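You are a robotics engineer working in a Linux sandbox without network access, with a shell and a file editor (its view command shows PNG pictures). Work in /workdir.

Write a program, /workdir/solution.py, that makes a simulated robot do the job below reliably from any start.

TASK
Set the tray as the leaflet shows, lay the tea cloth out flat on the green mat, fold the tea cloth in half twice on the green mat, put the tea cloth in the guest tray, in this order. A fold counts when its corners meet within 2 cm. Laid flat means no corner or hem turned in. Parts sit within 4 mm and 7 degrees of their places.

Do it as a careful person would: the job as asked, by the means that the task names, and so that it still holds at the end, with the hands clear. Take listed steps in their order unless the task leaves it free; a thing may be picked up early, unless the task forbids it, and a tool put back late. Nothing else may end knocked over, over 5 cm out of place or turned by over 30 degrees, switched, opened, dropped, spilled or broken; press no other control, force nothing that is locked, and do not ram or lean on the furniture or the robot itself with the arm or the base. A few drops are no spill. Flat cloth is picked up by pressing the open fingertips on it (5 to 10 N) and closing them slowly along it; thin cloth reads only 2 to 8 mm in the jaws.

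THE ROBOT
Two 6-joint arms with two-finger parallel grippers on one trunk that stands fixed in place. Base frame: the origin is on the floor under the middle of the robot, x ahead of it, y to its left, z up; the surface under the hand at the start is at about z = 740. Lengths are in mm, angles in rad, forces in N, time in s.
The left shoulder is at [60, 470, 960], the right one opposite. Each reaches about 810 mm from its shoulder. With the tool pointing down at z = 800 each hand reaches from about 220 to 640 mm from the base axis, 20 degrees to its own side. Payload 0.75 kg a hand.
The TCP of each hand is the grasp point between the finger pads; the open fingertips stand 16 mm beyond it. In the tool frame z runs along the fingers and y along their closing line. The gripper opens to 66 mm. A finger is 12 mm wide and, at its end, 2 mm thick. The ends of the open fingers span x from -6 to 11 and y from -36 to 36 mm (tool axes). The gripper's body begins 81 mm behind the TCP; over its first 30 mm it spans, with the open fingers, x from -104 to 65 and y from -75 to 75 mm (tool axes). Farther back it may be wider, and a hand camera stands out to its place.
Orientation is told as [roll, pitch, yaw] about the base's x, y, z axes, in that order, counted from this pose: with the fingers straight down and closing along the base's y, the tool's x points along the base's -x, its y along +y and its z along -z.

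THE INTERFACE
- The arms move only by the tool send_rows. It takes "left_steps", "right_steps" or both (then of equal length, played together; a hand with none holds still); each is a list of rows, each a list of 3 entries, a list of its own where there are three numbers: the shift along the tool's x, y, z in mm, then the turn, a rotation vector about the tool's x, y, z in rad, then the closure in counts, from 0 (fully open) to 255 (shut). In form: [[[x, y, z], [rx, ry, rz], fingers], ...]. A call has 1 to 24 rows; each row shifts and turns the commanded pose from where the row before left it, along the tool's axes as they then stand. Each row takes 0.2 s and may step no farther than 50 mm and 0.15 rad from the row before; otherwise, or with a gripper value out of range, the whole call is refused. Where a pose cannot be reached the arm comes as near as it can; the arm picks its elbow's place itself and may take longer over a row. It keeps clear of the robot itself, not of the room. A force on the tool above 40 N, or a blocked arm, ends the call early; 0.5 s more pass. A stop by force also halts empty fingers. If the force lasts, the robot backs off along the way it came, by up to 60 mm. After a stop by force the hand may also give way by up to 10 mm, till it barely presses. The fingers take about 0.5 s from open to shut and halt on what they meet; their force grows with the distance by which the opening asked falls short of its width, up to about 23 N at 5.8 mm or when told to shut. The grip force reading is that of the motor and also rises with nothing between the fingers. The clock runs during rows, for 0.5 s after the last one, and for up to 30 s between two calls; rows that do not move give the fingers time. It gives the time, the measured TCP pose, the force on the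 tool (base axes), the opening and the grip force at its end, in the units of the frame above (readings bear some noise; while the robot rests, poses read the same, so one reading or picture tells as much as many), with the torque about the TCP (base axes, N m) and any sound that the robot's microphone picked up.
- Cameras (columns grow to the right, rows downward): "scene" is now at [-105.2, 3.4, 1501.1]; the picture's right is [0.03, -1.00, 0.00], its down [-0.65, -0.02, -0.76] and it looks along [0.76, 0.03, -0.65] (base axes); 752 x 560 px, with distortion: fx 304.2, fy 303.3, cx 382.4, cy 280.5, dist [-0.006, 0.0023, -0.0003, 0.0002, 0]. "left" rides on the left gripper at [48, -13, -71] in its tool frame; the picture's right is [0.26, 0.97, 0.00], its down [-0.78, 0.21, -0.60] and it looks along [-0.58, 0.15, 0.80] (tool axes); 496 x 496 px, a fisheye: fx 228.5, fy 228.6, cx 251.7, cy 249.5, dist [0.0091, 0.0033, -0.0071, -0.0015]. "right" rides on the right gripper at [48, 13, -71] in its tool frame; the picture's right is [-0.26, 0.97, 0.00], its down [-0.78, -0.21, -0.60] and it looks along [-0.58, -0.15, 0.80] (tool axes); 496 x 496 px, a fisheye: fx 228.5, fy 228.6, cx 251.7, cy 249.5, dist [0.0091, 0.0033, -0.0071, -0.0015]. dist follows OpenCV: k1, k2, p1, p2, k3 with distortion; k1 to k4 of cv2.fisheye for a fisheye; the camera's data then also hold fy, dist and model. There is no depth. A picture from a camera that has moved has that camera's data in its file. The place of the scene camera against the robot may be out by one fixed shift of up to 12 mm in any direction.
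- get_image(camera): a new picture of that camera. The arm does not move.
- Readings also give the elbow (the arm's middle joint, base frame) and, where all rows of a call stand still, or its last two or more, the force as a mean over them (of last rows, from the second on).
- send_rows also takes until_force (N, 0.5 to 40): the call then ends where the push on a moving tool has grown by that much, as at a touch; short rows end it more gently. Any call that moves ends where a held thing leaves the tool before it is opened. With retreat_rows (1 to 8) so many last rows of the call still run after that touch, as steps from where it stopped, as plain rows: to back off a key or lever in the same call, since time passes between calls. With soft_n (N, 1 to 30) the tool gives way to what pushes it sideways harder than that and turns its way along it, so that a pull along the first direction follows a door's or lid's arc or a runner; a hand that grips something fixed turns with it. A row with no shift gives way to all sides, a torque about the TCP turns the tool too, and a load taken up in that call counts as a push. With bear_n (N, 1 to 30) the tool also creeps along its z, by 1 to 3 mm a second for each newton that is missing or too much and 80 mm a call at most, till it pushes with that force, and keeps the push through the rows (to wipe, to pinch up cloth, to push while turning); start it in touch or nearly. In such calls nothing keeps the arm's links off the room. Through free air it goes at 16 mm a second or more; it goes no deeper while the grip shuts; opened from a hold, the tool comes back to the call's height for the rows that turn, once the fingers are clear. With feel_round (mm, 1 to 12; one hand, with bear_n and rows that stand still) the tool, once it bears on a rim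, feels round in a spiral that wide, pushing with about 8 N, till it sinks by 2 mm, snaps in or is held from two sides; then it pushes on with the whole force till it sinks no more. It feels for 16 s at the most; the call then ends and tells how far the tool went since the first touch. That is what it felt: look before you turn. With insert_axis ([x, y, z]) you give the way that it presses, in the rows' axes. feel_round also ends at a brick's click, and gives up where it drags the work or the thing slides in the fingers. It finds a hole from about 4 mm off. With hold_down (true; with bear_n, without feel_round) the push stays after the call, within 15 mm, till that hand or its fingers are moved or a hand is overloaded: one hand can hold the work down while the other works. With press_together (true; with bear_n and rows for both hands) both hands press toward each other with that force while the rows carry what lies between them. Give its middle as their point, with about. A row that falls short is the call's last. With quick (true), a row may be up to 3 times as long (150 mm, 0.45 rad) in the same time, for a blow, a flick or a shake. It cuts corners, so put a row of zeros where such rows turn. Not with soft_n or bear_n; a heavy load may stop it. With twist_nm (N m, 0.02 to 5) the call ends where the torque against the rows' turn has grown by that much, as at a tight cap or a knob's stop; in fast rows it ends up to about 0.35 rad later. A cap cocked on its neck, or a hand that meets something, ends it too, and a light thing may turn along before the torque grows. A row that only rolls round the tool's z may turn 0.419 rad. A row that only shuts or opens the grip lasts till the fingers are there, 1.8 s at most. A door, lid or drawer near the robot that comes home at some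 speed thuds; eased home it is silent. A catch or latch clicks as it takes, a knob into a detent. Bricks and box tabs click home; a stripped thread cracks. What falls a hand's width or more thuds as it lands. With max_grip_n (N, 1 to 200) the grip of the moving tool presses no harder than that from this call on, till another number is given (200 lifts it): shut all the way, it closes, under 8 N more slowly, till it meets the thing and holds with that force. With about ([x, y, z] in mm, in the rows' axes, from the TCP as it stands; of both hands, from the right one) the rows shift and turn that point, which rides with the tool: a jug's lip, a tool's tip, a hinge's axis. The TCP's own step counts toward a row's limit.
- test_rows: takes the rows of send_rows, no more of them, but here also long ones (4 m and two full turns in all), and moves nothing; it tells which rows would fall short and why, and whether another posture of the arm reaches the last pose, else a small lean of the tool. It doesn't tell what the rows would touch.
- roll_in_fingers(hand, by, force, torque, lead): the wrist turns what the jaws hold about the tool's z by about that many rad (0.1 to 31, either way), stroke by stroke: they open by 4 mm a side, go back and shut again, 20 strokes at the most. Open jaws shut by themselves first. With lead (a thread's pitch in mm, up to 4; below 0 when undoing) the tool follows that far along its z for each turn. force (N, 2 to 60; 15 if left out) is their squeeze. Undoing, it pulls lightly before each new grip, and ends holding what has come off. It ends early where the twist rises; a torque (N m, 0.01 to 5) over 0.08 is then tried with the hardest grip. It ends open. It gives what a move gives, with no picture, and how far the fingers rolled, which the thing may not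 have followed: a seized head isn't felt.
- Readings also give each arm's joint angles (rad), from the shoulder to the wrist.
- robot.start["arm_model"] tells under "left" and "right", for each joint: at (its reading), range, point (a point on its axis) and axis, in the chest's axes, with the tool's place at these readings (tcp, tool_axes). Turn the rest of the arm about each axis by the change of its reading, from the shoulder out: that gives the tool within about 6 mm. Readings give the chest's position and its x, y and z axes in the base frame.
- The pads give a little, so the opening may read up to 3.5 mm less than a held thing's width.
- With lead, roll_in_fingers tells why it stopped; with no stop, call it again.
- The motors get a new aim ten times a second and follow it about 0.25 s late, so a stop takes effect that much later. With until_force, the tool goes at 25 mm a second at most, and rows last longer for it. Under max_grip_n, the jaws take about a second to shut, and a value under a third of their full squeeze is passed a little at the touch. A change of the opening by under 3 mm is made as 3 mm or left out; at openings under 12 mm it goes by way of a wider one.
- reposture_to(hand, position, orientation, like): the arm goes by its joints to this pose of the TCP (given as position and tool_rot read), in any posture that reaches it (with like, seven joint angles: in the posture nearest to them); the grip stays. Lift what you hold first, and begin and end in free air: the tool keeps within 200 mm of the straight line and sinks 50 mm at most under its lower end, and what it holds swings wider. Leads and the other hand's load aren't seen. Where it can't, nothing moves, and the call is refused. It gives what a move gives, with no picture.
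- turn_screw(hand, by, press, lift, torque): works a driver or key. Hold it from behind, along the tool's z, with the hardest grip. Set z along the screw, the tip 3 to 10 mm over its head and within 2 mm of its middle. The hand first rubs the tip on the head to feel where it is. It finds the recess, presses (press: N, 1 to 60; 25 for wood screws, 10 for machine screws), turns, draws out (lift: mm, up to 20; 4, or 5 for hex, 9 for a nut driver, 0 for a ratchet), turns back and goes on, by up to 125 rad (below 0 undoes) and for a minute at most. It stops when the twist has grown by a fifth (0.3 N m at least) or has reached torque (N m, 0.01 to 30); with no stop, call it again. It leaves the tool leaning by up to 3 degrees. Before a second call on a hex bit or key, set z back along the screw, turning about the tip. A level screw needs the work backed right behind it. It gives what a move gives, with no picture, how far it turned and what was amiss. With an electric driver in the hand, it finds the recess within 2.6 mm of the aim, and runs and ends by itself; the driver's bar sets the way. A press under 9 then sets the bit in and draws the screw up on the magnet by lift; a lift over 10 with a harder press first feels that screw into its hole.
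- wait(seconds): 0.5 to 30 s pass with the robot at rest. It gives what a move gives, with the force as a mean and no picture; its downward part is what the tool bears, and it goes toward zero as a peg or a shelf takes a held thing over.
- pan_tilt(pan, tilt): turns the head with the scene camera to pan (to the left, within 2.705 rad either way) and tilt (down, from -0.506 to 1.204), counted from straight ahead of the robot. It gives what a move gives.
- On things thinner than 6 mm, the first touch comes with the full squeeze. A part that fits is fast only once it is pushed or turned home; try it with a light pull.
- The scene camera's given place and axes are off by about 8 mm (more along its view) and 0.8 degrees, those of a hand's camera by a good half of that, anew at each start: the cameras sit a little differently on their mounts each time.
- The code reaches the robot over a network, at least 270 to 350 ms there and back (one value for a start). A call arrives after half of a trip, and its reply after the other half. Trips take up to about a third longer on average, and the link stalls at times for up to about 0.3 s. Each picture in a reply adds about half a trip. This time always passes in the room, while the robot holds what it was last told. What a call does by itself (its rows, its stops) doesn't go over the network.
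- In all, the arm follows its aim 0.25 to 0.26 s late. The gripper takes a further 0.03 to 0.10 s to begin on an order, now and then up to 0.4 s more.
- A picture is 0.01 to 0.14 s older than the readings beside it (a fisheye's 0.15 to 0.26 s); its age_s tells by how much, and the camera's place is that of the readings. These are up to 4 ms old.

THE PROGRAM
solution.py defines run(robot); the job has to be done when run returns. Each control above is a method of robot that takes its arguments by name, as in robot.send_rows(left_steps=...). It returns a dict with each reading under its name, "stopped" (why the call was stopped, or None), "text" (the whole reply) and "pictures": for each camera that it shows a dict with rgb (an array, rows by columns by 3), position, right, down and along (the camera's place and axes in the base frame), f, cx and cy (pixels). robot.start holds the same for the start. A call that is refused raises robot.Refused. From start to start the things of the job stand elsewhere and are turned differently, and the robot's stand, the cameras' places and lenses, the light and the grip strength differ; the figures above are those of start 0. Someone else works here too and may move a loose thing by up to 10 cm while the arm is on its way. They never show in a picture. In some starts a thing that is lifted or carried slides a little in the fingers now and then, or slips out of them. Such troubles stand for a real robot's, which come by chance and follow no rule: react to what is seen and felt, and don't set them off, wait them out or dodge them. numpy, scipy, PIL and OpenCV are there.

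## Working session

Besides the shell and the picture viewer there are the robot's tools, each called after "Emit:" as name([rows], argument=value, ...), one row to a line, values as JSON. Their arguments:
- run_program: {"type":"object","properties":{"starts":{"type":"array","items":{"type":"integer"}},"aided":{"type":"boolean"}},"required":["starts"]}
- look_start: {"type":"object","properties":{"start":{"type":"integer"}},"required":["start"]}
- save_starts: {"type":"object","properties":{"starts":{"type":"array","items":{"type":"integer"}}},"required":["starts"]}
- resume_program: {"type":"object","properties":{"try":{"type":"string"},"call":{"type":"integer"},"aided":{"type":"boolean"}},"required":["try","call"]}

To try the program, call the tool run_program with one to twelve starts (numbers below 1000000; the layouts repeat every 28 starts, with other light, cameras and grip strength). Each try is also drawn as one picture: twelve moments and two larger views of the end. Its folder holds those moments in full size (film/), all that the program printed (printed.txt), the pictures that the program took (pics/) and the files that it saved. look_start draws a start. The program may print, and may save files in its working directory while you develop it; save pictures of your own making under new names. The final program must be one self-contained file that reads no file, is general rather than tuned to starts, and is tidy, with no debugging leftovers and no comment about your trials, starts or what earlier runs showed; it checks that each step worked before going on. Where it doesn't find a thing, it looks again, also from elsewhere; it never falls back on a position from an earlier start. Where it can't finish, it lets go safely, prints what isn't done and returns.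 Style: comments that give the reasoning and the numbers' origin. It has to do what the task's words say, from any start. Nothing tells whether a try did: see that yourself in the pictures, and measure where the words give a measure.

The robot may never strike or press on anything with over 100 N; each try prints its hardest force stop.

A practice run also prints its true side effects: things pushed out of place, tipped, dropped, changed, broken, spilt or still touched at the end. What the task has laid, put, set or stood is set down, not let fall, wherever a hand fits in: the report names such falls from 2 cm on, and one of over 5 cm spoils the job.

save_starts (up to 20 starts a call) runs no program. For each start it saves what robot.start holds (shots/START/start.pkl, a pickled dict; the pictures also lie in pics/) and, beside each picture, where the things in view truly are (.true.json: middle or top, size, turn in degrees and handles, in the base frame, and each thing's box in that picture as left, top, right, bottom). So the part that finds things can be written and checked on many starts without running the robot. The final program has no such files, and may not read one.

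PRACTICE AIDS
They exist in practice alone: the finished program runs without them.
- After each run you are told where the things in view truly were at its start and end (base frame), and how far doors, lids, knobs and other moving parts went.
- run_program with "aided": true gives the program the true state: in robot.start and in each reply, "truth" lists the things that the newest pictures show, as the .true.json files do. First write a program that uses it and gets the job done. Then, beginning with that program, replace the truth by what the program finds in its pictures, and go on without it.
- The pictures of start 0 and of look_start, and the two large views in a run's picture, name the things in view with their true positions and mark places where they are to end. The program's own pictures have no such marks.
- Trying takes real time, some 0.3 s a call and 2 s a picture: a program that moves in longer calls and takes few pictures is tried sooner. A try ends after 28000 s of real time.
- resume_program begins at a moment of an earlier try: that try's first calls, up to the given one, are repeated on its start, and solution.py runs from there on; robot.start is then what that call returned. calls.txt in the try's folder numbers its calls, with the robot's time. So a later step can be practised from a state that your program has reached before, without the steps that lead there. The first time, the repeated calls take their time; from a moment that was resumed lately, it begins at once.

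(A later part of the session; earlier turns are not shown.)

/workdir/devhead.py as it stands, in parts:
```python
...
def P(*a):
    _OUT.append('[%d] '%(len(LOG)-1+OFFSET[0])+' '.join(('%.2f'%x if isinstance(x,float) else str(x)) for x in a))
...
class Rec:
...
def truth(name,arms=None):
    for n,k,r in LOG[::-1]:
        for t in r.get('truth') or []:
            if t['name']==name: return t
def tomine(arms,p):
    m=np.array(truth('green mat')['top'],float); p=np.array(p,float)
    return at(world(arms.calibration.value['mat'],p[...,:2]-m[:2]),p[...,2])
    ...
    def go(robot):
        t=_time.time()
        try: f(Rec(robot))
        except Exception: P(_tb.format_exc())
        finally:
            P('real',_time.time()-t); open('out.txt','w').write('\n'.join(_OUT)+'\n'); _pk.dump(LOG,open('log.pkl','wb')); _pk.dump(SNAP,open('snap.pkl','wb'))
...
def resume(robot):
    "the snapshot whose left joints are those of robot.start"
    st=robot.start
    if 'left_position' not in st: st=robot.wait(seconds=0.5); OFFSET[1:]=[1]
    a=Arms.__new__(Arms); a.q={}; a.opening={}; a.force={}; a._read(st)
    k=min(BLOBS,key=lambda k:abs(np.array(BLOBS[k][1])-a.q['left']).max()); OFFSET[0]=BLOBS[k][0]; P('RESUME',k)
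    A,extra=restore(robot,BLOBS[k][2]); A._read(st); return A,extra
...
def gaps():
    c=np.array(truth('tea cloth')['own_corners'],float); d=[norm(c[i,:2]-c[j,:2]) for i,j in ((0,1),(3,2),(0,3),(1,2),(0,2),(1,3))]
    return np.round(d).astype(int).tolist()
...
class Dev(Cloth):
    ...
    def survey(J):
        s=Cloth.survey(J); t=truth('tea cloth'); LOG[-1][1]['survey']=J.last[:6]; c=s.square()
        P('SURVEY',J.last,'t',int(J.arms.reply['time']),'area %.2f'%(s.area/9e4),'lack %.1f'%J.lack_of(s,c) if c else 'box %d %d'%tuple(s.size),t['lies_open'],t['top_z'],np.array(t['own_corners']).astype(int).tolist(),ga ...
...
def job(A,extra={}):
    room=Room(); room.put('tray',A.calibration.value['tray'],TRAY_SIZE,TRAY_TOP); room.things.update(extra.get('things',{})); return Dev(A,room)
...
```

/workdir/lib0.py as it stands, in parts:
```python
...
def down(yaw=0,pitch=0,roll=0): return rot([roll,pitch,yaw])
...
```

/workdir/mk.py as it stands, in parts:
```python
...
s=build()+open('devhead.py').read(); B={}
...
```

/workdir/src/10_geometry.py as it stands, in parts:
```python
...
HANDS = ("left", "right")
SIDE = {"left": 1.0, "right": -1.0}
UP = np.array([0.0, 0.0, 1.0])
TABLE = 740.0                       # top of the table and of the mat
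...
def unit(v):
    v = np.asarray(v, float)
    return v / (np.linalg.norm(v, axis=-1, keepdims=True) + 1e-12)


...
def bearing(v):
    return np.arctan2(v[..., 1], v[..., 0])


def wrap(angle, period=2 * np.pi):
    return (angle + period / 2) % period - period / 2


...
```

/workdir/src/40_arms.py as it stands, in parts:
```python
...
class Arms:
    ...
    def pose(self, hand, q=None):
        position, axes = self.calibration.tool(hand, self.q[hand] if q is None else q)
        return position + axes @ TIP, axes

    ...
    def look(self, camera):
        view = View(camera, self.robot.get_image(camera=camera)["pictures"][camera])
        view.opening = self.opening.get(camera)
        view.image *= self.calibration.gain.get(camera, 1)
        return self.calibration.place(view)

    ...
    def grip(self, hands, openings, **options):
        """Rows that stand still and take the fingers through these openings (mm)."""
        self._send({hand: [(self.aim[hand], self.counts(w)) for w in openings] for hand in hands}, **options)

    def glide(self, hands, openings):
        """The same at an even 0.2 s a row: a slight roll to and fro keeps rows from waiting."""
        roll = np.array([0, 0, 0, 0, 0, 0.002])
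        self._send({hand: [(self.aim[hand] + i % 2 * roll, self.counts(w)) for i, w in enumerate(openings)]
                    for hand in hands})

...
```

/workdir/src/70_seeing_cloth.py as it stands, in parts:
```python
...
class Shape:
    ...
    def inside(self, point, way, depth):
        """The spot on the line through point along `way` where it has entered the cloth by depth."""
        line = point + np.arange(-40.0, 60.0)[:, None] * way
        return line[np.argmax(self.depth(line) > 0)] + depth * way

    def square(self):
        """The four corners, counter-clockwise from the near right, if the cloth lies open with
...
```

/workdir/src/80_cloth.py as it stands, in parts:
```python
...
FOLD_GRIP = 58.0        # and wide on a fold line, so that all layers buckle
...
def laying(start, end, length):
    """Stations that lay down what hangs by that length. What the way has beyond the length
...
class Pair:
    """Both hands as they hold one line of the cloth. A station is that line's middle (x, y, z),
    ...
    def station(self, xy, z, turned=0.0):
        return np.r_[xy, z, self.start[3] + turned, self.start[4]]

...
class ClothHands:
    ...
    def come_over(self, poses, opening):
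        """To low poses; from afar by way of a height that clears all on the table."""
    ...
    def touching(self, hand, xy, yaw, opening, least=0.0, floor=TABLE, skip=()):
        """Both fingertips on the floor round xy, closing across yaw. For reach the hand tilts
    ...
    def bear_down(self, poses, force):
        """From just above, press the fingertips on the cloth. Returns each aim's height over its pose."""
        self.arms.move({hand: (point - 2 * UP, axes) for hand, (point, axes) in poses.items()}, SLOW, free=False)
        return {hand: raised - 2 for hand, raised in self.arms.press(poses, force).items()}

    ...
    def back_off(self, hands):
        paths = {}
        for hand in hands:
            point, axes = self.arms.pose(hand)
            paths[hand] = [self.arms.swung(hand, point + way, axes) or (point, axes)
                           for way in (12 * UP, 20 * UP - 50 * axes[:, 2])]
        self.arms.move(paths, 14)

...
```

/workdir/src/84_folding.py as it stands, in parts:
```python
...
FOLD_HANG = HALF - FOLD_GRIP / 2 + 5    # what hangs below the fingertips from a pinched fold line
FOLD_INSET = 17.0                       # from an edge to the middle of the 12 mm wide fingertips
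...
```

```bash
cd /workdir && cat src/82_spreading.py src/84_folding.py; cat devhead.py mk.py exp/e26.py brief.py surv.py
```

```text
class Spreading(ClothHands):
    """Gets the cloth out of its basket and flat on the mat. Each round looks at how it lies
    and does the one thing that helps most."""

    def spread(self):
        """Returns the flat cloth's outline."""
        tried, strokes, lack = [], 0, np.inf
        for _ in range(36):
            shape = self.survey()
            corners = shape.square()
            try:
                if corners:
                    before, lack = lack, self.lack_of(shape, corners)
                    if lack < 1:
                        return shape
                    # Strokes take out ripples. If they no longer help, a hem is tucked in.
                    strokes += 1 if lack < 0.8 * before else 2
                    if strokes < 9 and self.smooth(shape, corners, tried):
                        continue
                strokes, lack = 0, np.inf
                on_basket = (self.room.beside("basket", shape.outline) < 8).mean()
                pair = None if on_basket > 0.3 else self.best_pair(shape, tried, hems_only=on_basket > 0.03)
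                if pair:
                    self.hang_and_lay(*pair)
                elif on_basket > 0.85:
                    self.out_of_basket(shape, tried)
                else:
                    self.draw_out(shape, tried, on_basket > 0.03)
            except Trouble as trouble:
                self.recover(trouble)
        raise Trouble("the tea cloth would not lie flat")

    def recover(self, trouble):
        """After a slip or a stop: set down what is still held, and free the hands."""
        print("trying again:", trouble)
        holding = [hand for hand in HANDS if self.holds(hand)]
        for hand in holding:
            point, axes = self.arms.pose(hand)
            top = max([TABLE] + [thing[2] for name, thing in self.room.things.items()
                                 if name != "leaflet" and self.room.beside(name, point) < 25])
            pose = self.arms.swung(hand, at(point, min(point[2], top + 15)), tool_axes(yaw_of(axes)), most=0.8)
            if pose and self.room.clearance(pose, 32.0) > 2:
                self.arms.move({hand: pose}, 14)
            self.let_go([hand])
        self.let_go([hand for hand in HANDS if hand not in holding] or HANDS)

    @staticmethod
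    def repeats(tried, points):
        """How often these spots have been tried already."""
        return sum(np.shape(old) == np.shape(points) and norm(old - points).max() < 20 for old in tried)

    # ---- onto the mat

    def out_of_basket(self, shape, tried):
        """Draw the cloth onto the mat by the smoother of its two corners on that side."""
        hand = "left"
        over = self.arms.reaching(hand, at(shape.place[:2], BASKET_FLOOR + 5))
        shape = over and self.close_up({hand: over}, 190.0, 340.0)[hand]
        if shape is None:
            raise Trouble("the tea cloth was not found in its basket")
        options = []
        box = rectangle(shape.place, shape.size)
        for corner, before, after in zip(box, np.roll(box, 1, 0), np.roll(box, -1, 0)):
            inward = unit(unit(before - corner) + unit(after - corner))
            spot = corner + 50 * inward
            patch = spot + np.mgrid[-16:17:2, -16:17:2].reshape(2, -1).T
            rough = np.log(shape.view.colours(at(patch, shape.z))[:, 0] + 5).std()
            # Facing outward, the hand can tilt toward the mat later.
            pose = at(spot, BASKET_FLOOR), tool_axes(bearing(-inward))
            if self.arms.reaches(hand, pose):
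                options.append((rough + (inward[1] < 0) + 2 * self.repeats(tried, spot), pose, inward))
        if not options:
            raise Trouble("the basket is out of reach")
        _, pose, inward = min(options, key=lambda option: option[0])
        tried.append(pose[0][:2])
        if self.pinch({hand: pose}, FOLD_GRIP, lift=45.0):
            raise Trouble("the tea cloth could not be pinched in its basket")
        self.drag(hand, self.mat[:2] + [-20, -20], inward)

    def drag(self, hand, goal, inward):
        """Draw a held corner to goal, or as far as the hand reaches, with the cloth trailing."""
        point, axes = self.arms.pose(hand)
        way = goal - point[:2]
        axes = tool_axes(yaw_of(axes) + np.clip(wrap(bearing(-way) - bearing(inward)), -1.2, 1.2))
        for share in np.arange(1, 0.1, -0.05):
            end = point[:2] + share * way
            path = [self.arms.swung(hand, at(xy, z), axes)
                    for xy, z in ((end - 0.3 * share * way, max(point[2], TABLE + 15)), (end, TABLE + 12))]
            if all(path) and self.touching(hand, end, yaw_of(axes), 50.0):
                self.arms.move({hand: path}, 12)
                return self.unpinch([hand], 50.0)
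        raise Trouble("there is no room to draw the tea cloth out")

    def draw_out(self, shape, tried, from_basket):
        """Draw the cloth by one corner: away from the basket, or else toward the mat's far or near side."""
        options = []
        for corner in shape.corners:
            if from_basket:
                goal = self.mat[:2] + [40, -165]
            else:
                goal = np.array([self.mat[0] + 150 * np.sign(self.mat[0] - shape.place[0]), np.mean(self.free_width())])
            for hand in HANDS:
                for pose in self.corner_poses(hand, shape, corner)[:1]:
                    behind = (shape.place[:2] - corner.tip) @ unit(goal - shape.place[:2])
                    cost = behind + 40 * corner.angle + 0.3 * norm(goal - SHOULDER[hand][:2])
                    options.append((cost + 100 * self.repeats(tried, corner.tip), hand, corner, pose, goal))
        if not options:
            raise Trouble("no corner of the tea cloth is within reach")
        _, hand, corner, pose, goal = min(options, key=lambda option: option[0])
        tried.append(corner.tip)
        self.pinch_corners({hand: corner}, {hand: pose})
        self.drag(hand, goal, corner.inward)

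    # ---- opening it by its own weight

    def best_pair(self, shape, tried, hems_only):
        """The two corners most likely to be the ends of one hem, by hand; the pinches there;
        whether the cloth then trails away from the robot; and whether a hem was seen."""
        options = []
        for first in shape.corners:
            for second in shape.corners:
                line = first.tip - second.tip
                # Going counter-clockwise from first to second, the bulk of the cloth lies to the left.
                if norm(line) < 140 or (shape.outline.mean(0) - first.tip) @ left_of(line) > 0:
                    continue
                hem = shape.hem(first, second)
                merit = sum(abs(c.striped) + (0.85 < c.angle < 1.7) - (c.angle > 2) for c in (first, second))
                merit += 1.5 * hem + norm(line) / 300 - 1.5 * self.repeats(tried, np.array([first.tip, second.tip]))
                for away in (True, False):
                    across = unit(line)[1] * (1 if away else -1)
                    if across > -0.3 and (hem or not hems_only):
                        options.append((merit + 0.8 * away + 0.3 * across, first, second, away, hem))
        for _, first, second, away, hem in sorted(options, key=lambda option: -option[0])[:12]:
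            corners = dict(zip(HANDS, (first, second) if away else (second, first)))
            lefts, rights = (self.corner_poses(hand, shape, corners[hand]) for hand in HANDS)
            for i, j in sorted(np.ndindex(len(lefts), len(rights)), key=sum):
                poses = {"left": lefts[i], "right": rights[j]}
                if hands_apart([lefts[i], rights[j]]) > 15 \
                        and self.hanging_route(Pair(self.arms, poses, upright=True), away, hem):
                    tried.append(np.array([first.tip, second.tip]))
                    return corners, poses, away, hem
        return None

    def hanging_route(self, pair, away, hem):
        """The stations up into the air and those down onto the mat, or None if out of reach.
        The cloth is laid the way round that it was picked up; otherwise the held hem tucks in."""
        low, high = self.free_width()
        y = np.clip(0.0, *sorted([min(low + 185, (low + high) / 2), max(high - 185, (low + high) / 2)]))
        turned = wrap(np.pi / 2 - pair.start[3])
        # The pinches sit 27 mm from the hem and gather 40 mm more; an unknown hold may hang longer.
        length = CLOTH - 67 if hem else CLOTH - 30
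        way = 1 if away else -1
        end = pair.station([self.mat[0] - 130 * way, y], TABLE + 12, turned)
        for ahead in np.arange(190.0, 90.0, -15.0):
            start = pair.station([self.mat[0] + ahead * way, y], TABLE + length + 60, turned)
            up = rising(pair.start, np.r_[(start[:2] + end[:2]) / 2, start[2:]])
            down = np.r_[[start], laying(start, end, length)]
            clear = self.room.beside("leaflet", start[:2] + np.array([[0, -150], [0, 150]])).min() > 15
            if clear and pair.paths(np.r_[up, down]):
                return up, down
        return None

    def hang_and_lay(self, corners, poses, away, hem):
        """Lift the cloth by two corners, so that it falls open, and lay it down again."""
        insets = self.pinch_corners(corners, poses)
        pair = Pair(self.arms, {hand: self.arms.pose(hand) for hand in HANDS}, upright=True)
        route = self.hanging_route(pair, away, hem)
        if route is None:
            raise Trouble("the tea cloth can't be lifted from where it is held")
        up, down = route
        pair.go(up, STEADY)
        # Each pinch has gathered the hem as far as its inner fingertip.
        taut = CLOTH - (sum(insets.values()) + CORNER_GRIP) / np.sqrt(2) if hem else 340.0
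        if taut > pair.start[4] + 5:
            pair.go([np.r_[up[-1, :4], taut]], 5, until_force=7.0)
            down[:, 4] = norm(self.arms.pose("left")[0] - self.arms.pose("right")[0])
        pair.go(down[:2], 14)
        self.arms.grip(HANDS, [0] * 4)      # the swinging dies away
        pair.go(down[2:], 12)
        self.unpinch(HANDS, 50.0)

    # ---- smoothing

    def goal_of(self, tips):
        """The place nearest to the present one at which the whole square is on the mat."""
        place = square_place(tips)
        low, high = self.free_width()
        most = np.clip((high - low - CLOTH - 16) / CLOTH, 0.0, 0.12)
        yaw = self.mat[2] + np.clip(place[2] - self.mat[2], -most, most)
        half = CLOTH / 2 * (1 + abs(yaw - self.mat[2])) + 14
        room = max(MAT_SIZE[0] / 2 - half, 0), max((high - low) / 2 - half, 0)
        middle = np.array([self.mat[0], (low + high) / 2])
        return np.r_[middle + np.clip(place[:2] - middle, np.negative(room), room), yaw]

    def lack_of(self, shape, corners):
        """Below 1 if the cloth lies flat on the mat. Flat, the outline measures 97 % of the
        square, and its tips come within 8 mm of the square's; a turned-in hem takes 7 % or more."""
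        tips = np.array([corner.tip for corner in corners])
        askew = norm(tips - rectangle(square_place(tips), (CLOTH, CLOTH))).max()
        astray = norm(rectangle(square_place(tips), (CLOTH, CLOTH)) - rectangle(self.goal_of(tips), (CLOTH, CLOTH))).max()
        return max(askew / 9, astray / 11, (0.97 - shape.area / CLOTH ** 2) / 0.025)

    def smooth(self, shape, corners, tried):
        """Stroke two corners outward to where they belong. Returns whether that could be done."""
        tips = np.array([corner.tip for corner in corners])
        goal = self.goal_of(tips)
        shift = goal[:2] - tips.mean(0)
        outward = unit(rectangle(goal, (1, 1)) - goal[:2])
        ways = rectangle(goal, (CLOTH, CLOTH)) - tips
        # Cloth can be pulled but not pushed, and the soft joints give 4 mm.
        ways += outward * (4 + np.maximum(-(ways * outward).sum(1, keepdims=True), 0))
        starts = np.array([shape.inside(tip, -way, 20.0) for tip, way in zip(tips, outward)])
        options = []
        for left, right in ((3, 1), (2, 0), (3, 0), (2, 1)):
            diagonal = abs(left - right) == 2
            merit = norm(ways[[left, right]]).sum() * (1 if diagonal else 0.7)
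            options.append((merit, {"left": (starts[left], ways[left]), "right": (starts[right], ways[right])}))
        if norm(shift) > 20:
            # It has to move as a whole: by the middle of the hem that goes ahead.
            middles = (tips + np.roll(tips, -1, 0)) / 2
            middle = middles[np.argmax(middles @ shift)]
            start = shape.inside(middle, unit(tips.mean(0) - middle), 20.0)
            options += [(3 * norm(shift) + SIDE[hand] * start[1] / 100, {hand: (start, 1.1 * shift)}) for hand in HANDS]
        for _, strokes in sorted(options, key=lambda option: -option[0]):
            paths = {hand: self.stroking(hand, start, start + way) for hand, (start, way) in strokes.items()}
            if all(paths.values()):
                self.stroke(paths)
                return True
        return False


HALF = CLOTH / 2
FOLD_HANG = HALF - FOLD_GRIP / 2 + 5    # what hangs below the fingertips from a pinched fold line
FOLD_INSET = 17.0                       # from an edge to the middle of the 12 mm wide fingertips


class Cloth(Spreading):
    """Folds the cloth and puts it in the tray. Carried corner to corner, so stiff a cloth buckles
    into a Z. So the hands pinch the fold line itself and lift it: both halves then hang side by
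    side, equally long, and are laid down together."""

    def fold_route(self, poses, crease, turned, way):
        """The pair of hands and its stations for a fold whose crease is laid at `crease`, going
        along `way`, after the fold line has been turned by that much."""
        pair = Pair(self.arms, poses)
        end = pair.station(crease, TABLE + 16, turned)
        down = laying(pair.station(crease - (FOLD_HANG + 30) * way, 0.0, turned), end, FOLD_HANG)
        top = down[0] + [0, 0, 25, 0, 0]
        # Straight up first, so that both halves are drawn in alike.
        lifted = np.r_[pair.start[:2], top[2:3], pair.start[3:]]
        return pair, np.r_[[(pair.start + lifted) / 2, lifted, top]], down

    def fold(self, poses, crease, turned, way):
        if self.pinch(poses, FOLD_GRIP):
            raise Trouble("the fold line could not be pinched")
        pair, up, down = self.fold_route(poses, crease, turned, way)
        pair.go(up, 12)
        self.arms.grip(HANDS, [0] * 3)
        pair.go(down, 10)
        self.let_go(HANDS)

    def second_fold_plan(self, near, far):
        """The arguments of fold() for a fold line from near to far; None if out of reach. The
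        hands stand one behind the other, so the near one leans back."""
        yaw = bearing(far - near)
        for far_hand, near_hand in (HANDS[::-1], HANDS):
            ahead = self.touching(far_hand, far, yaw, FOLD_GRIP)
            for least in (0.6, 0.7, 0.8) if ahead else ():
                poses = {far_hand: ahead, near_hand: self.touching(near_hand, near, yaw, FOLD_GRIP, least)}
                if poses[near_hand] and hands_apart(list(poses.values())) > 14:
                    # The crease is to face the tray and lie along its side, as far as reach allows.
                    for turned in np.array([1, 0.5, 0]) * wrap(self.tray[2] - yaw, np.pi):
                        way = -left_of(heading(yaw + turned))
                        for onward in (70, 30):
                            plan = poses, (near + far) / 2 + onward * way + [5, 0], turned, way
                            pair, up, down = self.fold_route(*plan)
                            if pair.paths(np.r_[up, down][::-1]):
                                return plan
                    break
        return None

    def strip_place(self):
        """Where the first fold should leave the cloth: on the mat, off the basket, turned as
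        little as can be, and with the second fold within reach even if it lies 15 mm off."""
        rim = np.concatenate([np.linspace([-HALF / 2, s * HALF], [HALF / 2, s * HALF], 4) for s in (-1, 1)])

        def cost(place):
            points = world(place, rim)
            margins = (MAT_SIZE / 2 - abs(local(self.mat, points))).min(), self.room.beside("basket", points).min()
            return 6 * sum(max(15 - m, 0) for m in margins) + 200 * abs(place[2]) + 0.2 * norm(place[:2] - [340, -35])

        places = [self.mat + [x, y, yaw] for x in range(-100, 1, 20) for y in range(-80, 81, 8)
                  for yaw in np.arange(-0.8, 0.81, 0.2)]
        ends = np.array([[-1, 0], [1, 0]]) * (HALF / 2 - FOLD_INSET)
        for place in sorted(places, key=cost)[:500]:
            if all(self.second_fold_plan(*world(place, ends + off)) for off in ([15, 15], [15, -15], [-15, 0])):
                return place
        raise Trouble("the mat leaves no place to fold the tea cloth within reach")

    def first_fold(self, shape):
        tips = np.array([corner.tip for corner in shape.square()])
        ends = {"left": tips[[2, 3]], "right": tips[[0, 1]]}
        strip = self.strip_place()

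        def poses_on(shapes):
            line = unit(ends["left"].mean(0) - ends["right"].mean(0))
            return {hand: self.touching(hand, shapes[hand].inside(ends[hand].mean(0), -SIDE[hand] * line, FOLD_INSET),
                                        bearing(-SIDE[hand] * line), FOLD_GRIP) for hand in HANDS}

        poses = poses_on(dict.fromkeys(HANDS, shape))
        if not all(poses.values()):
            raise Trouble("there is no room to pinch the fold line")
        shapes = self.close_up(poses, 130.0, 400.0)
        for hand, near in shapes.items():
            found = [near and near.nearest(tip, 15) for tip in ends[hand]]
            P('near',hand,[f and (f.tip.round(1).tolist(),round(np.degrees(f.angle)),round(float(f.blunt),1)) for f in found],ends[hand].tolist())
            if not all(found):
                raise Trouble("the tea cloth's corners are not where they were")
            ends[hand] = np.array([corner.tip for corner in found])
        poses = poses_on(shapes)
        if not all(poses.values()):
            raise Trouble("there is no room to pinch the fold line")
        turned = wrap(strip[2] + np.pi / 2 - bearing(poses["left"][0] - poses["right"][0]))
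        self.fold(poses, world(strip, [-HALF / 2 + 8, 0]), turned, -heading(strip[2]))

    def second_fold(self, shape):
        place = shape.place
        along = heading(place[2])
        near, far = (shape.inside(world(place, [s * HALF / 2, 0]), -s * along, FOLD_INSET) for s in (-1, 1))
        plan = self.second_fold_plan(near, far)
        if plan is None:
            raise Trouble("the second fold is out of reach")
        self.fold(*plan)

# ---- dev harness
import pickle as _pk, sys as _sys, time as _time, traceback as _tb, base64 as _b64
np.set_printoptions(precision=1,suppress=True,linewidth=220)
LOG=[]; _OUT=[]
def P(*a):
    _OUT.append('[%d] '%(len(LOG)-1+OFFSET[0])+' '.join(('%.2f'%x if isinstance(x,float) else str(x)) for x in a))
OFFSET=[0]
class Rec:
    def __init__(s,robot): s._r=robot; s.start=robot.start; s.Refused=robot.Refused; LOG.append(('start',None,robot.start))
    def __getattr__(s,n):
        def f(**k):
            r=getattr(s._r,n)(**k); LOG.append((n,k,r))
            if r.get('stopped'): P('STOP',r['stopped'][:110])
            for l in r['text'].split('\n'):
                if 'reach' in l or 'sound' in l or 'short' in l: P('TEXT',l[:160])
            return r
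        return f
def truth(name,arms=None):
    for n,k,r in LOG[::-1]:
        for t in r.get('truth') or []:
            if t['name']==name: return t
def tomine(arms,p):
    m=np.array(truth('green mat')['top'],float); p=np.array(p,float)
    return at(world(arms.calibration.value['mat'],p[...,:2]-m[:2]),p[...,2])
SNAP={}
def snap(arms,**extra):
    d={k:v for k,v in arms.__dict__.items() if k not in('robot','reply','calibration')}
    SNAP[len(LOG)-1+OFFSET[0]]=_pk.dumps((d,arms.calibration.value,dict(extra,gain=arms.calibration.gain))); P('SNAP')
def restore(robot,blob):
    d,v,extra=_pk.loads(_b64.b64decode(blob)); a=Arms.__new__(Arms); a.__dict__.update(d); a.robot=robot
    a.calibration=Calibration(v['mat'],v['tray']); a.calibration.value=v; a.calibration.gain=extra.get('gain',{}); return a,extra
def harness(f):
    def go(robot):
        t=_time.time()
        try: f(Rec(robot))
        except Exception: P(_tb.format_exc())
        finally:
            P('real',_time.time()-t); open('out.txt','w').write('\n'.join(_OUT)+'\n'); _pk.dump(LOG,open('log.pkl','wb')); _pk.dump(SNAP,open('snap.pkl','wb'))
    return go
def cl(A,tag=''):
    A.look('scene'); t=truth('tea cloth'); P('CLOTH',tag,np.array(t['own_corners']).astype(int).tolist(),t['lies_open'],t['top_z'],{k:v for k,v in t.items() if k not in('name','centre','corners','top_z','own_corners','lies_open')}); return tomine(A,t['own_corners'])
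def err(A,h,pose,tag=''): p,R=A.pose(h); P(tag,h,'err',p-pose[0],np.degrees(turn_of(R@pose[1].T)),'F',A.force[h],'w',A.opening[h],A.reply[h+'_grasp_force'],A.reply['time'])

def resume(robot):
    "the snapshot whose left joints are those of robot.start"
    st=robot.start
    if 'left_position' not in st: st=robot.wait(seconds=0.5); OFFSET[1:]=[1]
    a=Arms.__new__(Arms); a.q={}; a.opening={}; a.force={}; a._read(st)
    k=min(BLOBS,key=lambda k:abs(np.array(BLOBS[k][1])-a.q['left']).max()); OFFSET[0]=BLOBS[k][0]; P('RESUME',k)
    A,extra=restore(robot,BLOBS[k][2]); A._read(st); return A,extra
def sides_of(c): c=np.array(c,float)[:,:2]; return norm(c-np.roll(c,-1,0)).round().astype(int).tolist()
def gaps():
    c=np.array(truth('tea cloth')['own_corners'],float); d=[norm(c[i,:2]-c[j,:2]) for i,j in ((0,1),(3,2),(0,3),(1,2),(0,2),(1,3))]
    return np.round(d).astype(int).tolist()
def traced(name):
    def f(self,*a,**k):
        P('>',name,*[x for x in a if isinstance(x,(bool,str,Trouble,np.bool_))],*[{h:c.tip.round().tolist() for h,c in x.items()} for x in a if isinstance(x,dict) and isinstance(list(x.values())[0],Corner)],*([{h:(p[0][0][:2].round().tolist(),(p[1][0]-p[0][0])[:2].round().tolist()) for h,p in a[0].items()}] if name=='stroke' else []))
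        self.last=name; return getattr(Cloth,name)(self,*a,**k)
    return f
class Dev(Cloth):
    last='in'
    def survey(J):
        s=Cloth.survey(J); t=truth('tea cloth'); LOG[-1][1]['survey']=J.last[:6]; c=s.square()
        P('SURVEY',J.last,'t',int(J.arms.reply['time']),'area %.2f'%(s.area/9e4),'lack %.1f'%J.lack_of(s,c) if c else 'box %d %d'%tuple(s.size),t['lies_open'],t['top_z'],np.array(t['own_corners']).astype(int).tolist(),gaps()); snap(J.arms,things=J.room.things); return s
for n in ('recover','out_of_basket','draw_out','hang_and_lay','stroke','first_fold','second_fold','into_tray'): setattr(Dev,n,traced(n))
def job(A,extra={}):
    room=Room(); room.put('tray',A.calibration.value['tray'],TRAY_SIZE,TRAY_TOP); room.things.update(extra.get('things',{})); return Dev(A,room)
print=P
"mk.py exp.py [run_dir:call ...]: dev build; snapshots are keyed by the robot's time and left position"
import sys,pickle,base64,glob; from dev import build
s=build()+open('devhead.py').read(); B={}
for a in sys.argv[2:]:
    d,c=a.split(':'); c=int(c); sn=pickle.load(open(f'runs/{d}/snap.pkl','rb'))
    B[a]=(c,pickle.loads(sn[c])[0]['q']['left'].tolist(),base64.b64encode(sn[c]))
s+='BLOBS=%r\n'%B
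s+=open(sys.argv[1]).read(); compile(s,'s','exec'); open('solution.py','w').write(s)
@harness
def run(robot):
    if BLOBS: A,x=resume(robot)
    else: A=Arms(robot); calibrate(A); x={}
    J=job(A,x); s=J.spread(); J.first_fold(s); s=J.survey(); J.second_fold(s); J.survey()
import sys,glob,re
for d in sorted(glob.glob(f'runs/{sys.argv[1]}*')):
    print('==',d[5:]); o=[]
    for l in open(d+'/out.txt'):
        m=re.match(r'\[(\d+)\] SURVEY \S+ t (\d+) area (\S+) (lack \S+|box \d+ \d+) (\S+) (\S+) \[\[.*\]\] (\[.*\])',l)
        if m: o.append('[%s %s %s%s]'%(m[1],m[5],m[4] if float(m[5])<.6 and 'fold' in l or 'lack' in l else '',' '+m[7].replace(' ','') if 'fold' in l or 'tray' in l else ''))
        elif '> recover' in l: o.append('!'+l.split('recover')[1].strip()[-22:])
        elif '] >' in l: o.append(l.split()[2][:4])
        elif 'Trouble:' in l or 'Error' in l: o.append(l.strip()[-60:])
    print(' '.join(o)[:int(sys.argv[2]) if len(sys.argv)>2 else 2000])
"surv.py [scale=..] [cols=..] run[:first[-last]] ...: plan views of the surveys"
import sys,glob,os; from tools import *
kw={k:eval(v) for k,v in (x.split('=',1) for x in sys.argv[1:] if '=' in x)}; sc=kw.get('scale',2.0); ims=[]
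for a in [x for x in sys.argv[1:] if '=' not in x]:
  run,_,rg=a.partition(':'); lo,_,hi=rg.partition('-'); lo=int(lo or 0); hi=int(hi or 9999)
  for d in sorted(glob.glob(f'runs/{run}') or glob.glob(f'runs/{run}*')):
    n=os.path.basename(d); V,c,S=views(n+'/'); L=load(n+'/'); m=c.value['mat']; off=0
    l0=open(d+'/out.txt').readline()
    if 'RESUME' in l0: off=int(l0[1:l0.index(']')])
    for i,v in V.items():
        tag=L[i][1].get('survey')
        if not tag or not lo<=i+off<=hi or ('tags' in kw and tag not in kw['tags']): continue
        W=(440,520); ctr=m[:2]+[0,-190 if tag.startswith('into') else 30]
        p=S.Plan(v,ctr,W,742,sc); im=up(p.image,.7); px=lambda q:(int(im.shape[1]-1-(q[1]-p.origin[1])/sc),int(im.shape[0]-1-(q[0]-p.origin[0])/sc))
        t=v.truth
        if 'tea cloth' in t and 'green mat' in t:
            for q,col in zip(S.world(m,np.array(t['tea cloth']['own_corners'])[:,:2]-t['green mat']['top'][:2]),[(255,0,0),(255,255,0),(0,255,255),(255,0,255)]): cv2.circle(im,px(q),3,col,1)
        cv2.putText(im,'%s %d %s %s'%(n[9:],i+off,tag,t.get('tea cloth',{}).get('lies_open')),(5,15),0,.5,(0,0,0),1); ims.append(im)
sheet(ims,kw.get('cols',6),'a')
```

```bash
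cd /workdir && cat tools.py; ls runs | tail -20; ls runs/035_start1 runs/035_start1/film; tail -12 runs/035_start1/out.txt | cut -c1-260; tail -12 runs/035_start26/out.txt | cut -c1-260
```

```text
import numpy as np, cv2, pickle, glob, json
from PIL import Image
def load(run):
    return pickle.load(open(glob.glob(f'/workdir/runs/{run}log.pkl' if run[-1]=='/' else f'/workdir/runs/{run}*/log.pkl')[0],'rb'))
def project(c,P):
    P=np.asarray(P,float)-c['position']
    x,y,z=P@c['right'],P@c['down'],P@c['along']; k=c['dist']
    if c['model']=='fisheye':
        r=np.hypot(x,y)+1e-9; t=np.arctan2(r,z); t2=t*t
        s=t*(1+t2*(k[0]+t2*(k[1]+t2*(k[2]+t2*k[3]))))/r; u,v=x*s,y*s
    else:
        a,b=x/z,y/z; r2=a*a+b*b; s=1+r2*(k[0]+r2*(k[1]+r2*k[4]))
        u=a*s+2*k[2]*a*b+k[3]*(r2+2*a*a); v=b*s+k[2]*(r2+2*b*b)+2*k[3]*a*b
    return np.stack([c['cx']+c['f']*u,c['cy']+c['fy']*v],-1)
def plane(c,o,ex,ey,w,h,interp=cv2.INTER_CUBIC):
    i,j=np.meshgrid(np.arange(w)-w/2,np.arange(h)-h/2)
    uv=project(c,np.array(o)+i[...,None]*np.array(ex)+j[...,None]*np.array(ey)).astype(np.float32)
    return cv2.remap(c['rgb'],uv[...,0],uv[...,1],interp)
def lookat(c,P,span=100,n=400):
    d=np.array(P)-c['position']; d/=np.linalg.norm(d); ex=np.cross(d,[0,0,1.]); ex/=np.linalg.norm(ex); ey=np.cross(d,ex)
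    return plane(c,P,ex*span/n,ey*span/n,n,n)
def sheet(ims,cols,name):
    h=max(i.shape[0] for i in ims); w=max(i.shape[1] for i in ims); rows=-(-len(ims)//cols)
    W=np.zeros((rows*h,cols*w,3),np.uint8)
    for k,i in enumerate(ims):
        if i.ndim==2: i=np.dstack([i]*3)
        W[k//cols*h:k//cols*h+i.shape[0],k%cols*w:k%cols*w+i.shape[1]]=i
    Image.fromarray(W).save('/workdir/v/'+name+'.png')
def pics(run,cams=None,first=0,cols=4,name='a',scale=1.0,gamma=1.0):
    L=load(run); ims=[]; idx=[]
    for i,(n,k,r) in enumerate(L):
        if i>=first and n=='get_image' and (cams is None or k['camera'] in cams):
            im=r['pictures'][k['camera']]['rgb']
            if k['camera']=='scene': im=im[32:528,128:624]
            im=(255*(im/255.)**gamma).astype(np.uint8)
            im=cv2.resize(im,None,fx=scale,fy=scale,interpolation=cv2.INTER_AREA); cv2.putText(im,str(i),(5,20),0,.6,(255,255,0),2); ims.append(im); idx.append(i)
    sheet(ims,cols,name); return idx
def views(run,S=None,call=None):
    "calibrated Views of a run: {index:View}, calibration"
    import dev
    S=S or dev.ns(); d=glob.glob(f'/workdir/runs/{run}'+'*'*(run[-1]!='/'))[0]; sn=pickle.load(open(d+'/snap.pkl','rb'))
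    v=pickle.loads(sn[call or max(sn)])[1]; c=S.Calibration(v['mat'],v['tray']); c.value=v; out={}; op={'left':66,'right':66}
    for i,(n,k,r) in enumerate(load(run)):
        for h in op: op[h]=r.get(h+'_grip_width',op[h])
        if n=='get_image':
            w=S.View(k['camera'],r['pictures'][k['camera']]); w.opening=op.get(k['camera']); w.truth={t['name']:t for t in r.get('truth') or []}; out[i]=c.place(w)
    gain=pickle.loads(sn[call or max(sn)])[2].get('gain')
    if gain:
        for w in out.values(): w.image*=gain[w.name]
    else:
        for n in ('scene','left','right'):
            vs=[w for w in out.values() if w.name==n]
            if vs: c.balance(vs)
    return out,c,S
def up(im,g=.8): return (255*(np.clip(im,0,255)/255.)**g).astype(np.uint8)[::-1,::-1].copy()
def plans(run,size=160,scale=.4,cols=4,z=742,first=0,marks=True,cams=('left','right')):
    V,c,S=views(run); L=load(run); ims=[]; C=None
    for i,v in V.items():
        t=v.truth
        if 'green mat' in t: m=t['green mat']['top'][:2]
        if i<first or 'centre' not in L[i][1]: continue
        sz=L[i][1].get('size',size); sc=scale*sz/size
        p=S.Plan(v,L[i][1]['centre'],sz,z,sc); im=up(p.image,.7); n=im.shape[0]-1
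        if marks and 'tea cloth' in t:
            C=np.array(t['tea cloth']['own_corners']); C[:,:2]=S.world(c.value['mat'],C[:,:2]-m)
            for k,q in enumerate(C):
                w=v.on_plane(v.project(q),z); r,cc=(w[:2]-p.origin)/sc; cv2.circle(im,(int(n-cc),int(n-r)),4,[(255,0,0),(255,255,0),(0,255,255),(255,0,255)][k],1)
        cv2.putText(im,str(i),(5,20),0,.6,(255,255,0),2); ims.append(im)
    sheet(ims,cols,'a')
def sides(run,cols=6,first=0,span=130,n=300):
    V,c,S=views(run); L=load(run); ims=[]
    for i,v in V.items():
        if i<first or 'point' not in L[i][1]: continue
        Pp=np.array(L[i][1]['point'],float); d=S.unit(Pp-v.position); ex=S.unit(np.cross(d,[0,0,1.])); ey=np.cross(d,ex)
        g=(np.mgrid[:n,:n]-n/2)*span/n
        im=up(v.colours(Pp+g[1][...,None]*ex+g[0][...,None]*ey),.6)[::-1,::-1].copy()
        cv2.putText(im,str(i)+' '+L[i][1].get('tag',''),(5,20),0,.5,(255,255,0),1); ims.append(im)
    sheet(ims,cols,'a')
def shot(s,S):
    "balanced scene View of a saved start, its truth, mat, tray"
    st=pickle.load(open(f'/workdir/shots/{s}/start.pkl','rb')); v=S.View('scene',st['pictures']['scene'])
    T=json.load(open(glob.glob(f'/workdir/shots/{s}/pics/*scene.true.json')[0])); T=T if isinstance(T,list) else T['things']
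    t={x['name']:x for x in T}; m=np.r_[t['green mat']['top'][:2],0.]; c=S.Calibration(m,m-[5,330,0]); c.balance([v]); return v,t,c
028_start14
029_start14
030_start14
031_start14
032_start1
032_start18
032_start2
032_start22
032_start26
032_start8
033_start18
034_start22
035_start1
035_start16
035_start17
035_start2
035_start21
035_start26
035_start8
035_start9
runs/035_start1:
calls.txt
film
film.png
log.pkl
out.txt
pics
printed.txt
snap.pkl
solution.py

runs/035_start1/film:
00_0s.png
01_29s.png
02_58s.png
03_103s.png
04_141s.png
05_190s.png
06_251s.png
07_322s.png
08_417s.png
09_489s.png
10_551s.png
11_591s.png
[207] > stroke {'left': ([575.0, 62.0], [17.0, 9.0]), 'right': ([334.0, -156.0], [-18.0, -23.0])}
[215] SURVEY stroke t 509 area 0.95 lack 0.8 0.98 750.00 [[303, 76, 744], [305, -213, 749], [598, -212, 744], [599, 85, 741]] [289, 297, 296, 293, 412, 419]
[215] SNAP
[215] > first_fold
[219] near left [([606.7, 77.3], 102, 2.4), ([302.3, 74.4], 73, 2.7)] [[605.6539670963035, 82.23442068880455], [308.6238456270112, 76.61037507948804]]
[219] near right [([303.9, -210.8], 83, 0.5), ([609.0, -208.7], 79, 3.5)] [[308.1520396719524, -217.33236175855603], [605.3278588898805, -209.38146141277588]]
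[234] SURVEY first_fold t 550 area 0.49 box 159 303 0.52 763.00 [[386, 92, 742], [401, -206, 741], [402, -212, 746], [380, 81, 743]] [298, 294, 13, 6, 304, 288]
[234] SNAP
[234] > second_fold
[249] SURVEY second_fold t 590 area 0.32 box 214 168 0.33 770.00 [[317, 5, 746], [306, -42, 741], [383, -18, 743], [402, -30, 741]] [48, 22, 92, 81, 70, 97]
[249] SNAP
[249] real 908.94
[165] > stroke {'left': ([326.0, 67.0], [-0.0, 9.0]), 'right': ([559.0, -206.0], [16.0, -10.0])}
[173] SURVEY stroke t 384 area 0.96 lack 0.7 1.00 749.00 [[311, 87, 743], [294, -210, 747], [591, -225, 741], [605, 65, 741]] [297, 290, 295, 297, 419, 415]
[173] SNAP
[173] > first_fold
[177] near left [([608.4, 69.9], 93, 5.3), ([308.3, 89.2], 77, 1.7)] [[603.8583230186455, 66.30938317961277], [308.9949565740874, 89.04089223501435]]
[177] near right [([287.0, -205.1], 79, 3.3), ([592.2, -221.9], 93, 2.2)] [[295.6805156501235, -211.8684235877836], [590.542627466042, -224.21533075381308]]
[192] SURVEY first_fold t 430 area 0.52 box 170 304 0.56 768.00 [[391, 74, 741], [381, -221, 741], [417, -220, 741], [424, 73, 741]] [295, 293, 33, 36, 295, 297]
[192] SNAP
[192] > second_fold
[209] SURVEY second_fold t 473 area 0.33 box 223 173 0.35 773.00 [[309, 2, 741], [290, -12, 746], [420, -56, 741], [424, -19, 741]] [24, 37, 117, 137, 125, 134]
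[209] SNAP
[209] real 734.29
```

```bash
cd /workdir && python3 surv.py scale=1.3 cols=3 035_start1:215 035_start26:173
```

```text
(no output)
```

View /workdir/v/a.png

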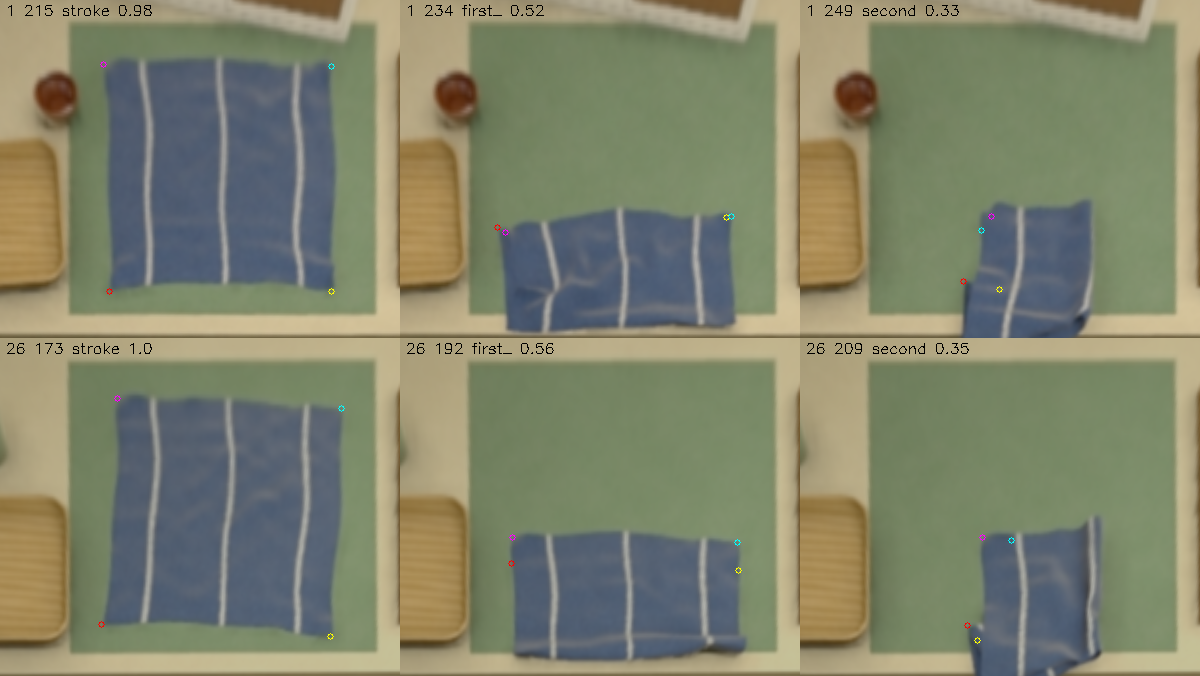

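```bash
cd /workdir && grep -h SURVEY runs/033_start18/out.txt runs/034_start22/out.txt | cut -c1-200 | tail -12; grep SURVEY runs/035_start8/out.txt | tail -3 | cut -c1-200
cat > exp/e27.py <<'E'
def st(A,tag):
    A.look('scene'); t=truth('tea cloth'); c=tomine(A,t['own_corners']); ps=[A.pose(h)[0] for h in HANDS]
    P(tag,'tips',np.round(ps).astype(int).tolist(),'w',[A.opening[h] for h in HANDS],'C',c.round().astype(int).tolist(),gaps()[:4],t['top_z'])
@harness
def run(robot):
    A,x=resume(robot); J=job(A,x); shape=J.survey()
    tips=np.array([c.tip for c in shape.square()]); ends={"left": tips[[2, 3]], "right": tips[[0, 1]]}
    line = unit(ends["left"].mean(0) - ends["right"].mean(0)); W=FOLD_GRIP
    poses={h: J.touching(h, shape.inside(ends[h].mean(0), -SIDE[h] * line, FOLD_INSET), bearing(-SIDE[h] * line), W) for h in HANDS}
    J.come_over({h:(p+30*UP,R) for h,(p,R) in poses.items()},W); st(A,'over')
    J.bear_down(poses,7); st(A,'down'); P([A.force[h] for h in HANDS])
    A.glide(poses,np.linspace(W,14,9)[1:]); A.grip(poses,[0,0]); st(A,'shut'); P([A.force[h] for h in HANDS])
    pair=Pair(A,poses); s=pair.start.copy()
    for z in (760,800,840,915):
        s[2]=z; pair.go([s],10); A.grip(HANDS,[0]*2); st(A,'z%d'%z); A.look('left'); A.look('right')
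    way=np.array([-1.,0]); crease=np.r_[J.mat[0]-150,s[1]]
    end=pair.station(crease,TABLE+16,wrap(np.pi/2-s[3])); down=laying(pair.station(crease-(FOLD_HANG+30)*way,0.,wrap(np.pi/2-s[3])),end,FOLD_HANG)
    pair.go([down[0]+[0,0,25,0,0]],12); A.grip(HANDS,[0]*3); st(A,'top')
    pair.go(down[:3],10); st(A,'d2'); pair.go(down[3:6],10); st(A,'d5'); pair.go(down[6:],10); st(A,'laid')
    A.grip(HANDS,[32.]); st(A,'open'); J.back_off(HANDS); J.last='first_fold'; J.survey()
E
python3 mk.py exp/e27.py 035_start1:215 035_start26:173 035_start8:294 034_start22:122 033_start18:126
```

```text
[93] SURVEY in area 0.83 0.87 771.00 [[303, 148, 743], [307, -134, 741], [580, -136, 741], [551, 161, 743]] [282, 273, 298, 248]
[102] SURVEY s0 area 0.88 0.91 767.00 [[300, 154, 742], [308, -142, 741], [591, -143, 741], [559, 155, 743]] [296, 283, 300, 259]
[110] SURVEY s1 area 0.96 1.00 747.00 [[275, 145, 745], [295, -151, 741], [589, -135, 741], [574, 164, 743]] [297, 294, 299, 300]
[118] SURVEY s2 area 0.96 1.00 747.00 [[275, 144, 743], [297, -152, 741], [591, -136, 741], [575, 163, 743]] [297, 294, 299, 301]
[126] SURVEY s3 area 0.96 1.00 747.00 [[275, 143, 744], [297, -154, 741], [591, -136, 741], [572, 164, 743]] [298, 295, 301, 298]
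[91] SURVEY in area 0.88 0.91 764.00 [[299, -137, 743], [579, -108, 741], [577, 165, 741], [296, 157, 743]] [281, 273, 281, 294]
[98] SURVEY s0 area 0.97 0.99 748.00 [[293, -129, 744], [588, -115, 744], [578, 174, 741], [281, 169, 742]] [295, 289, 297, 298]
[107] SURVEY s1 area 0.97 0.99 748.00 [[291, -129, 743], [588, -115, 744], [580, 176, 741], [282, 169, 742]] [297, 291, 298, 298]
[116] SURVEY s2 area 0.97 0.99 748.00 [[294, -130, 743], [591, -112, 744], [580, 176, 741], [280, 168, 745]] [298, 288, 300, 298]
[122] SURVEY s3 area 0.97 0.98 749.00 [[295, -129, 743], [591, -112, 745], [581, 176, 741], [281, 168, 744]] [296, 288, 300, 297]
[287] SURVEY hang_and_lay t 727 area 0.91 lack 2.6 0.94 756.00 [[600, 38, 748], [312, 20, 741], [313, -256, 751], [583, -253, 756]] [289, 270, 291, 276, 411, 385]
[294] SURVEY stroke t 746 area 0.95 lack 1.0 0.97 753.00 [[600, 39, 747], [306, 38, 744], [306, -253, 750], [589, -255, 753]] [294, 283, 294, 291, 414, 407]
[315] SURVEY first_fold t 803 area 0.48 box 322 153 0.53 758.00 [[606, 1, 752], [604, -36, 747], [377, -224, 742], [397, -206, 756]] [37, 27, 294, 295, 321, 268]
```

Emit:
resume_program(try="035_start1", call=215, aided=true)

```text
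start 1: the program ran to its end; ended at 568 s after 43 calls; force stops 0; side effects: none; picture: runs/036_start1/film.png
truly, at the start (base frame, mm): drip bowl middle [536.0, 140.0, 755.0], turned -33.0 degrees; tea mug middle [731.0, 277.0, 777.0], turned 37.0 degrees; tea infuser middle [547.0, 336.0, 764.0], turned -108.0 degrees; mug lid middle [690.0, 407.0, 754.0], turned 83.0 degrees; tea cloth middle [384.0, 235.0, 760.0], its own corners [[303.0, 311.0, 750.0], [321.0, 142.0, 749.0], [456.0, 152.0, 745.0], [458.0, 329.0, 745.0]], 32% lying open; green mat top [465.0, -70.0, 740.0], turned -90.0 degrees; tray top [413.0, -400.0, 746.0], turned -90.0 degrees; bamboo basket middle [386.0, 236.0, 755.0], turned -86.0 degrees
truly, at the end (base frame, mm): drip bowl middle [536.0, 140.0, 755.0], turned -33.0 degrees; tea mug middle [731.0, 277.0, 777.0], turned 37.0 degrees; tea infuser middle [547.0, 336.0, 764.0], turned -108.0 degrees; mug lid middle [690.0, 407.0, 754.0], turned 83.0 degrees; tea cloth middle [350.0, -63.0, 744.0], its own corners [[409.0, 93.0, 741.0], [427.0, -203.0, 741.0], [429.0, -210.0, 745.0], [401.0, 84.0, 744.0]], 51% lying open; green mat top [465.0, -70.0, 740.0], turned -90.0 degrees; tray top [413.0, -400.0, 746.0], turned -90.0 degrees; guest tray middle [460.0, -400.0, 748.0], turned 180.0 degrees
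```

Emit:
resume_program(try="035_start26", call=173, aided=true)

```text
start 26: the program ran to its end; ended at 449 s after 45 calls; force stops 0; side effects: none; picture: runs/037_start26/film.png
truly, at the start (base frame, mm): drip bowl middle [605.0, 430.0, 755.0], turned 135.0 degrees; tea mug middle [540.0, 234.0, 777.0], turned -115.0 degrees; tea infuser middle [593.0, 332.0, 764.0], turned 91.0 degrees; mug lid middle [712.0, 299.0, 754.0], turned 69.0 degrees; tea cloth middle [365.0, 235.0, 760.0], its own corners [[289.0, 315.0, 750.0], [296.0, 145.0, 749.0], [431.0, 147.0, 745.0], [445.0, 324.0, 745.0]], 32% lying open; green mat top [465.0, -70.0, 740.0], turned -90.0 degrees; tray top [413.0, -400.0, 746.0], turned -90.0 degrees; bamboo basket middle [367.0, 235.0, 755.0], turned -90.0 degrees; guest tray middle [460.0, -400.0, 748.0], turned 180.0 degrees
truly, at the end (base frame, mm): drip bowl middle [605.0, 430.0, 755.0], turned 135.0 degrees; tea mug middle [540.0, 234.0, 777.0], turned -115.0 degrees; tea infuser middle [593.0, 332.0, 764.0], turned 91.0 degrees; mug lid middle [712.0, 299.0, 754.0], turned 69.0 degrees; tea cloth middle [353.0, -68.0, 743.0], its own corners [[408.0, 93.0, 741.0], [426.0, -207.0, 741.0], [425.0, -215.0, 742.0], [410.0, 72.0, 742.0]], 52% lying open; green mat top [465.0, -70.0, 740.0], turned -90.0 degrees; tray top [413.0, -400.0, 746.0], turned -90.0 degrees; guest tray middle [460.0, -400.0, 748.0], turned 180.0 degrees
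```

Emit:
resume_program(try="034_start22", call=122, aided=true)

```text
start 22: the program ran to its end; ended at 355 s after 44 calls; force stops 0; side effects: none; picture: runs/038_start22/film.png
truly, at the start (base frame, mm): drip bowl middle [605.0, 271.0, 755.0], turned -81.0 degrees; tea mug middle [740.0, 322.0, 777.0], turned 99.0 degrees; tea infuser middle [618.0, 445.0, 764.0], turned -53.0 degrees; mug lid middle [527.0, 377.0, 754.0], turned 92.0 degrees; tea cloth middle [361.0, 362.0, 760.0], its own corners [[282.0, 439.0, 750.0], [296.0, 270.0, 749.0], [430.0, 276.0, 745.0], [437.0, 454.0, 745.0]], 32% lying open; green mat top [465.0, 30.0, 740.0], turned -90.0 degrees; tray top [413.0, -300.0, 746.0], turned -90.0 degrees; bamboo basket middle [363.0, 362.0, 755.0], turned -88.0 degrees
truly, at the end (base frame, mm): drip bowl middle [605.0, 271.0, 755.0], turned -81.0 degrees; tea mug middle [740.0, 322.0, 777.0], turned 99.0 degrees; tea infuser middle [618.0, 445.0, 764.0], turned -53.0 degrees; mug lid middle [527.0, 377.0, 754.0], turned 92.0 degrees; tea cloth middle [365.0, 31.0, 744.0], its own corners [[419.0, -134.0, 742.0], [442.0, -111.0, 743.0], [432.0, 185.0, 741.0], [438.0, 165.0, 741.0]], 53% lying open; green mat top [465.0, 30.0, 740.0], turned -90.0 degrees; tray top [413.0, -300.0, 746.0], turned -90.0 degrees; bamboo basket middle [363.0, 360.0, 755.0], turned -88.0 degrees; red tin middle [410.0, -970.0, 750.0], turned -90.0 degrees
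```

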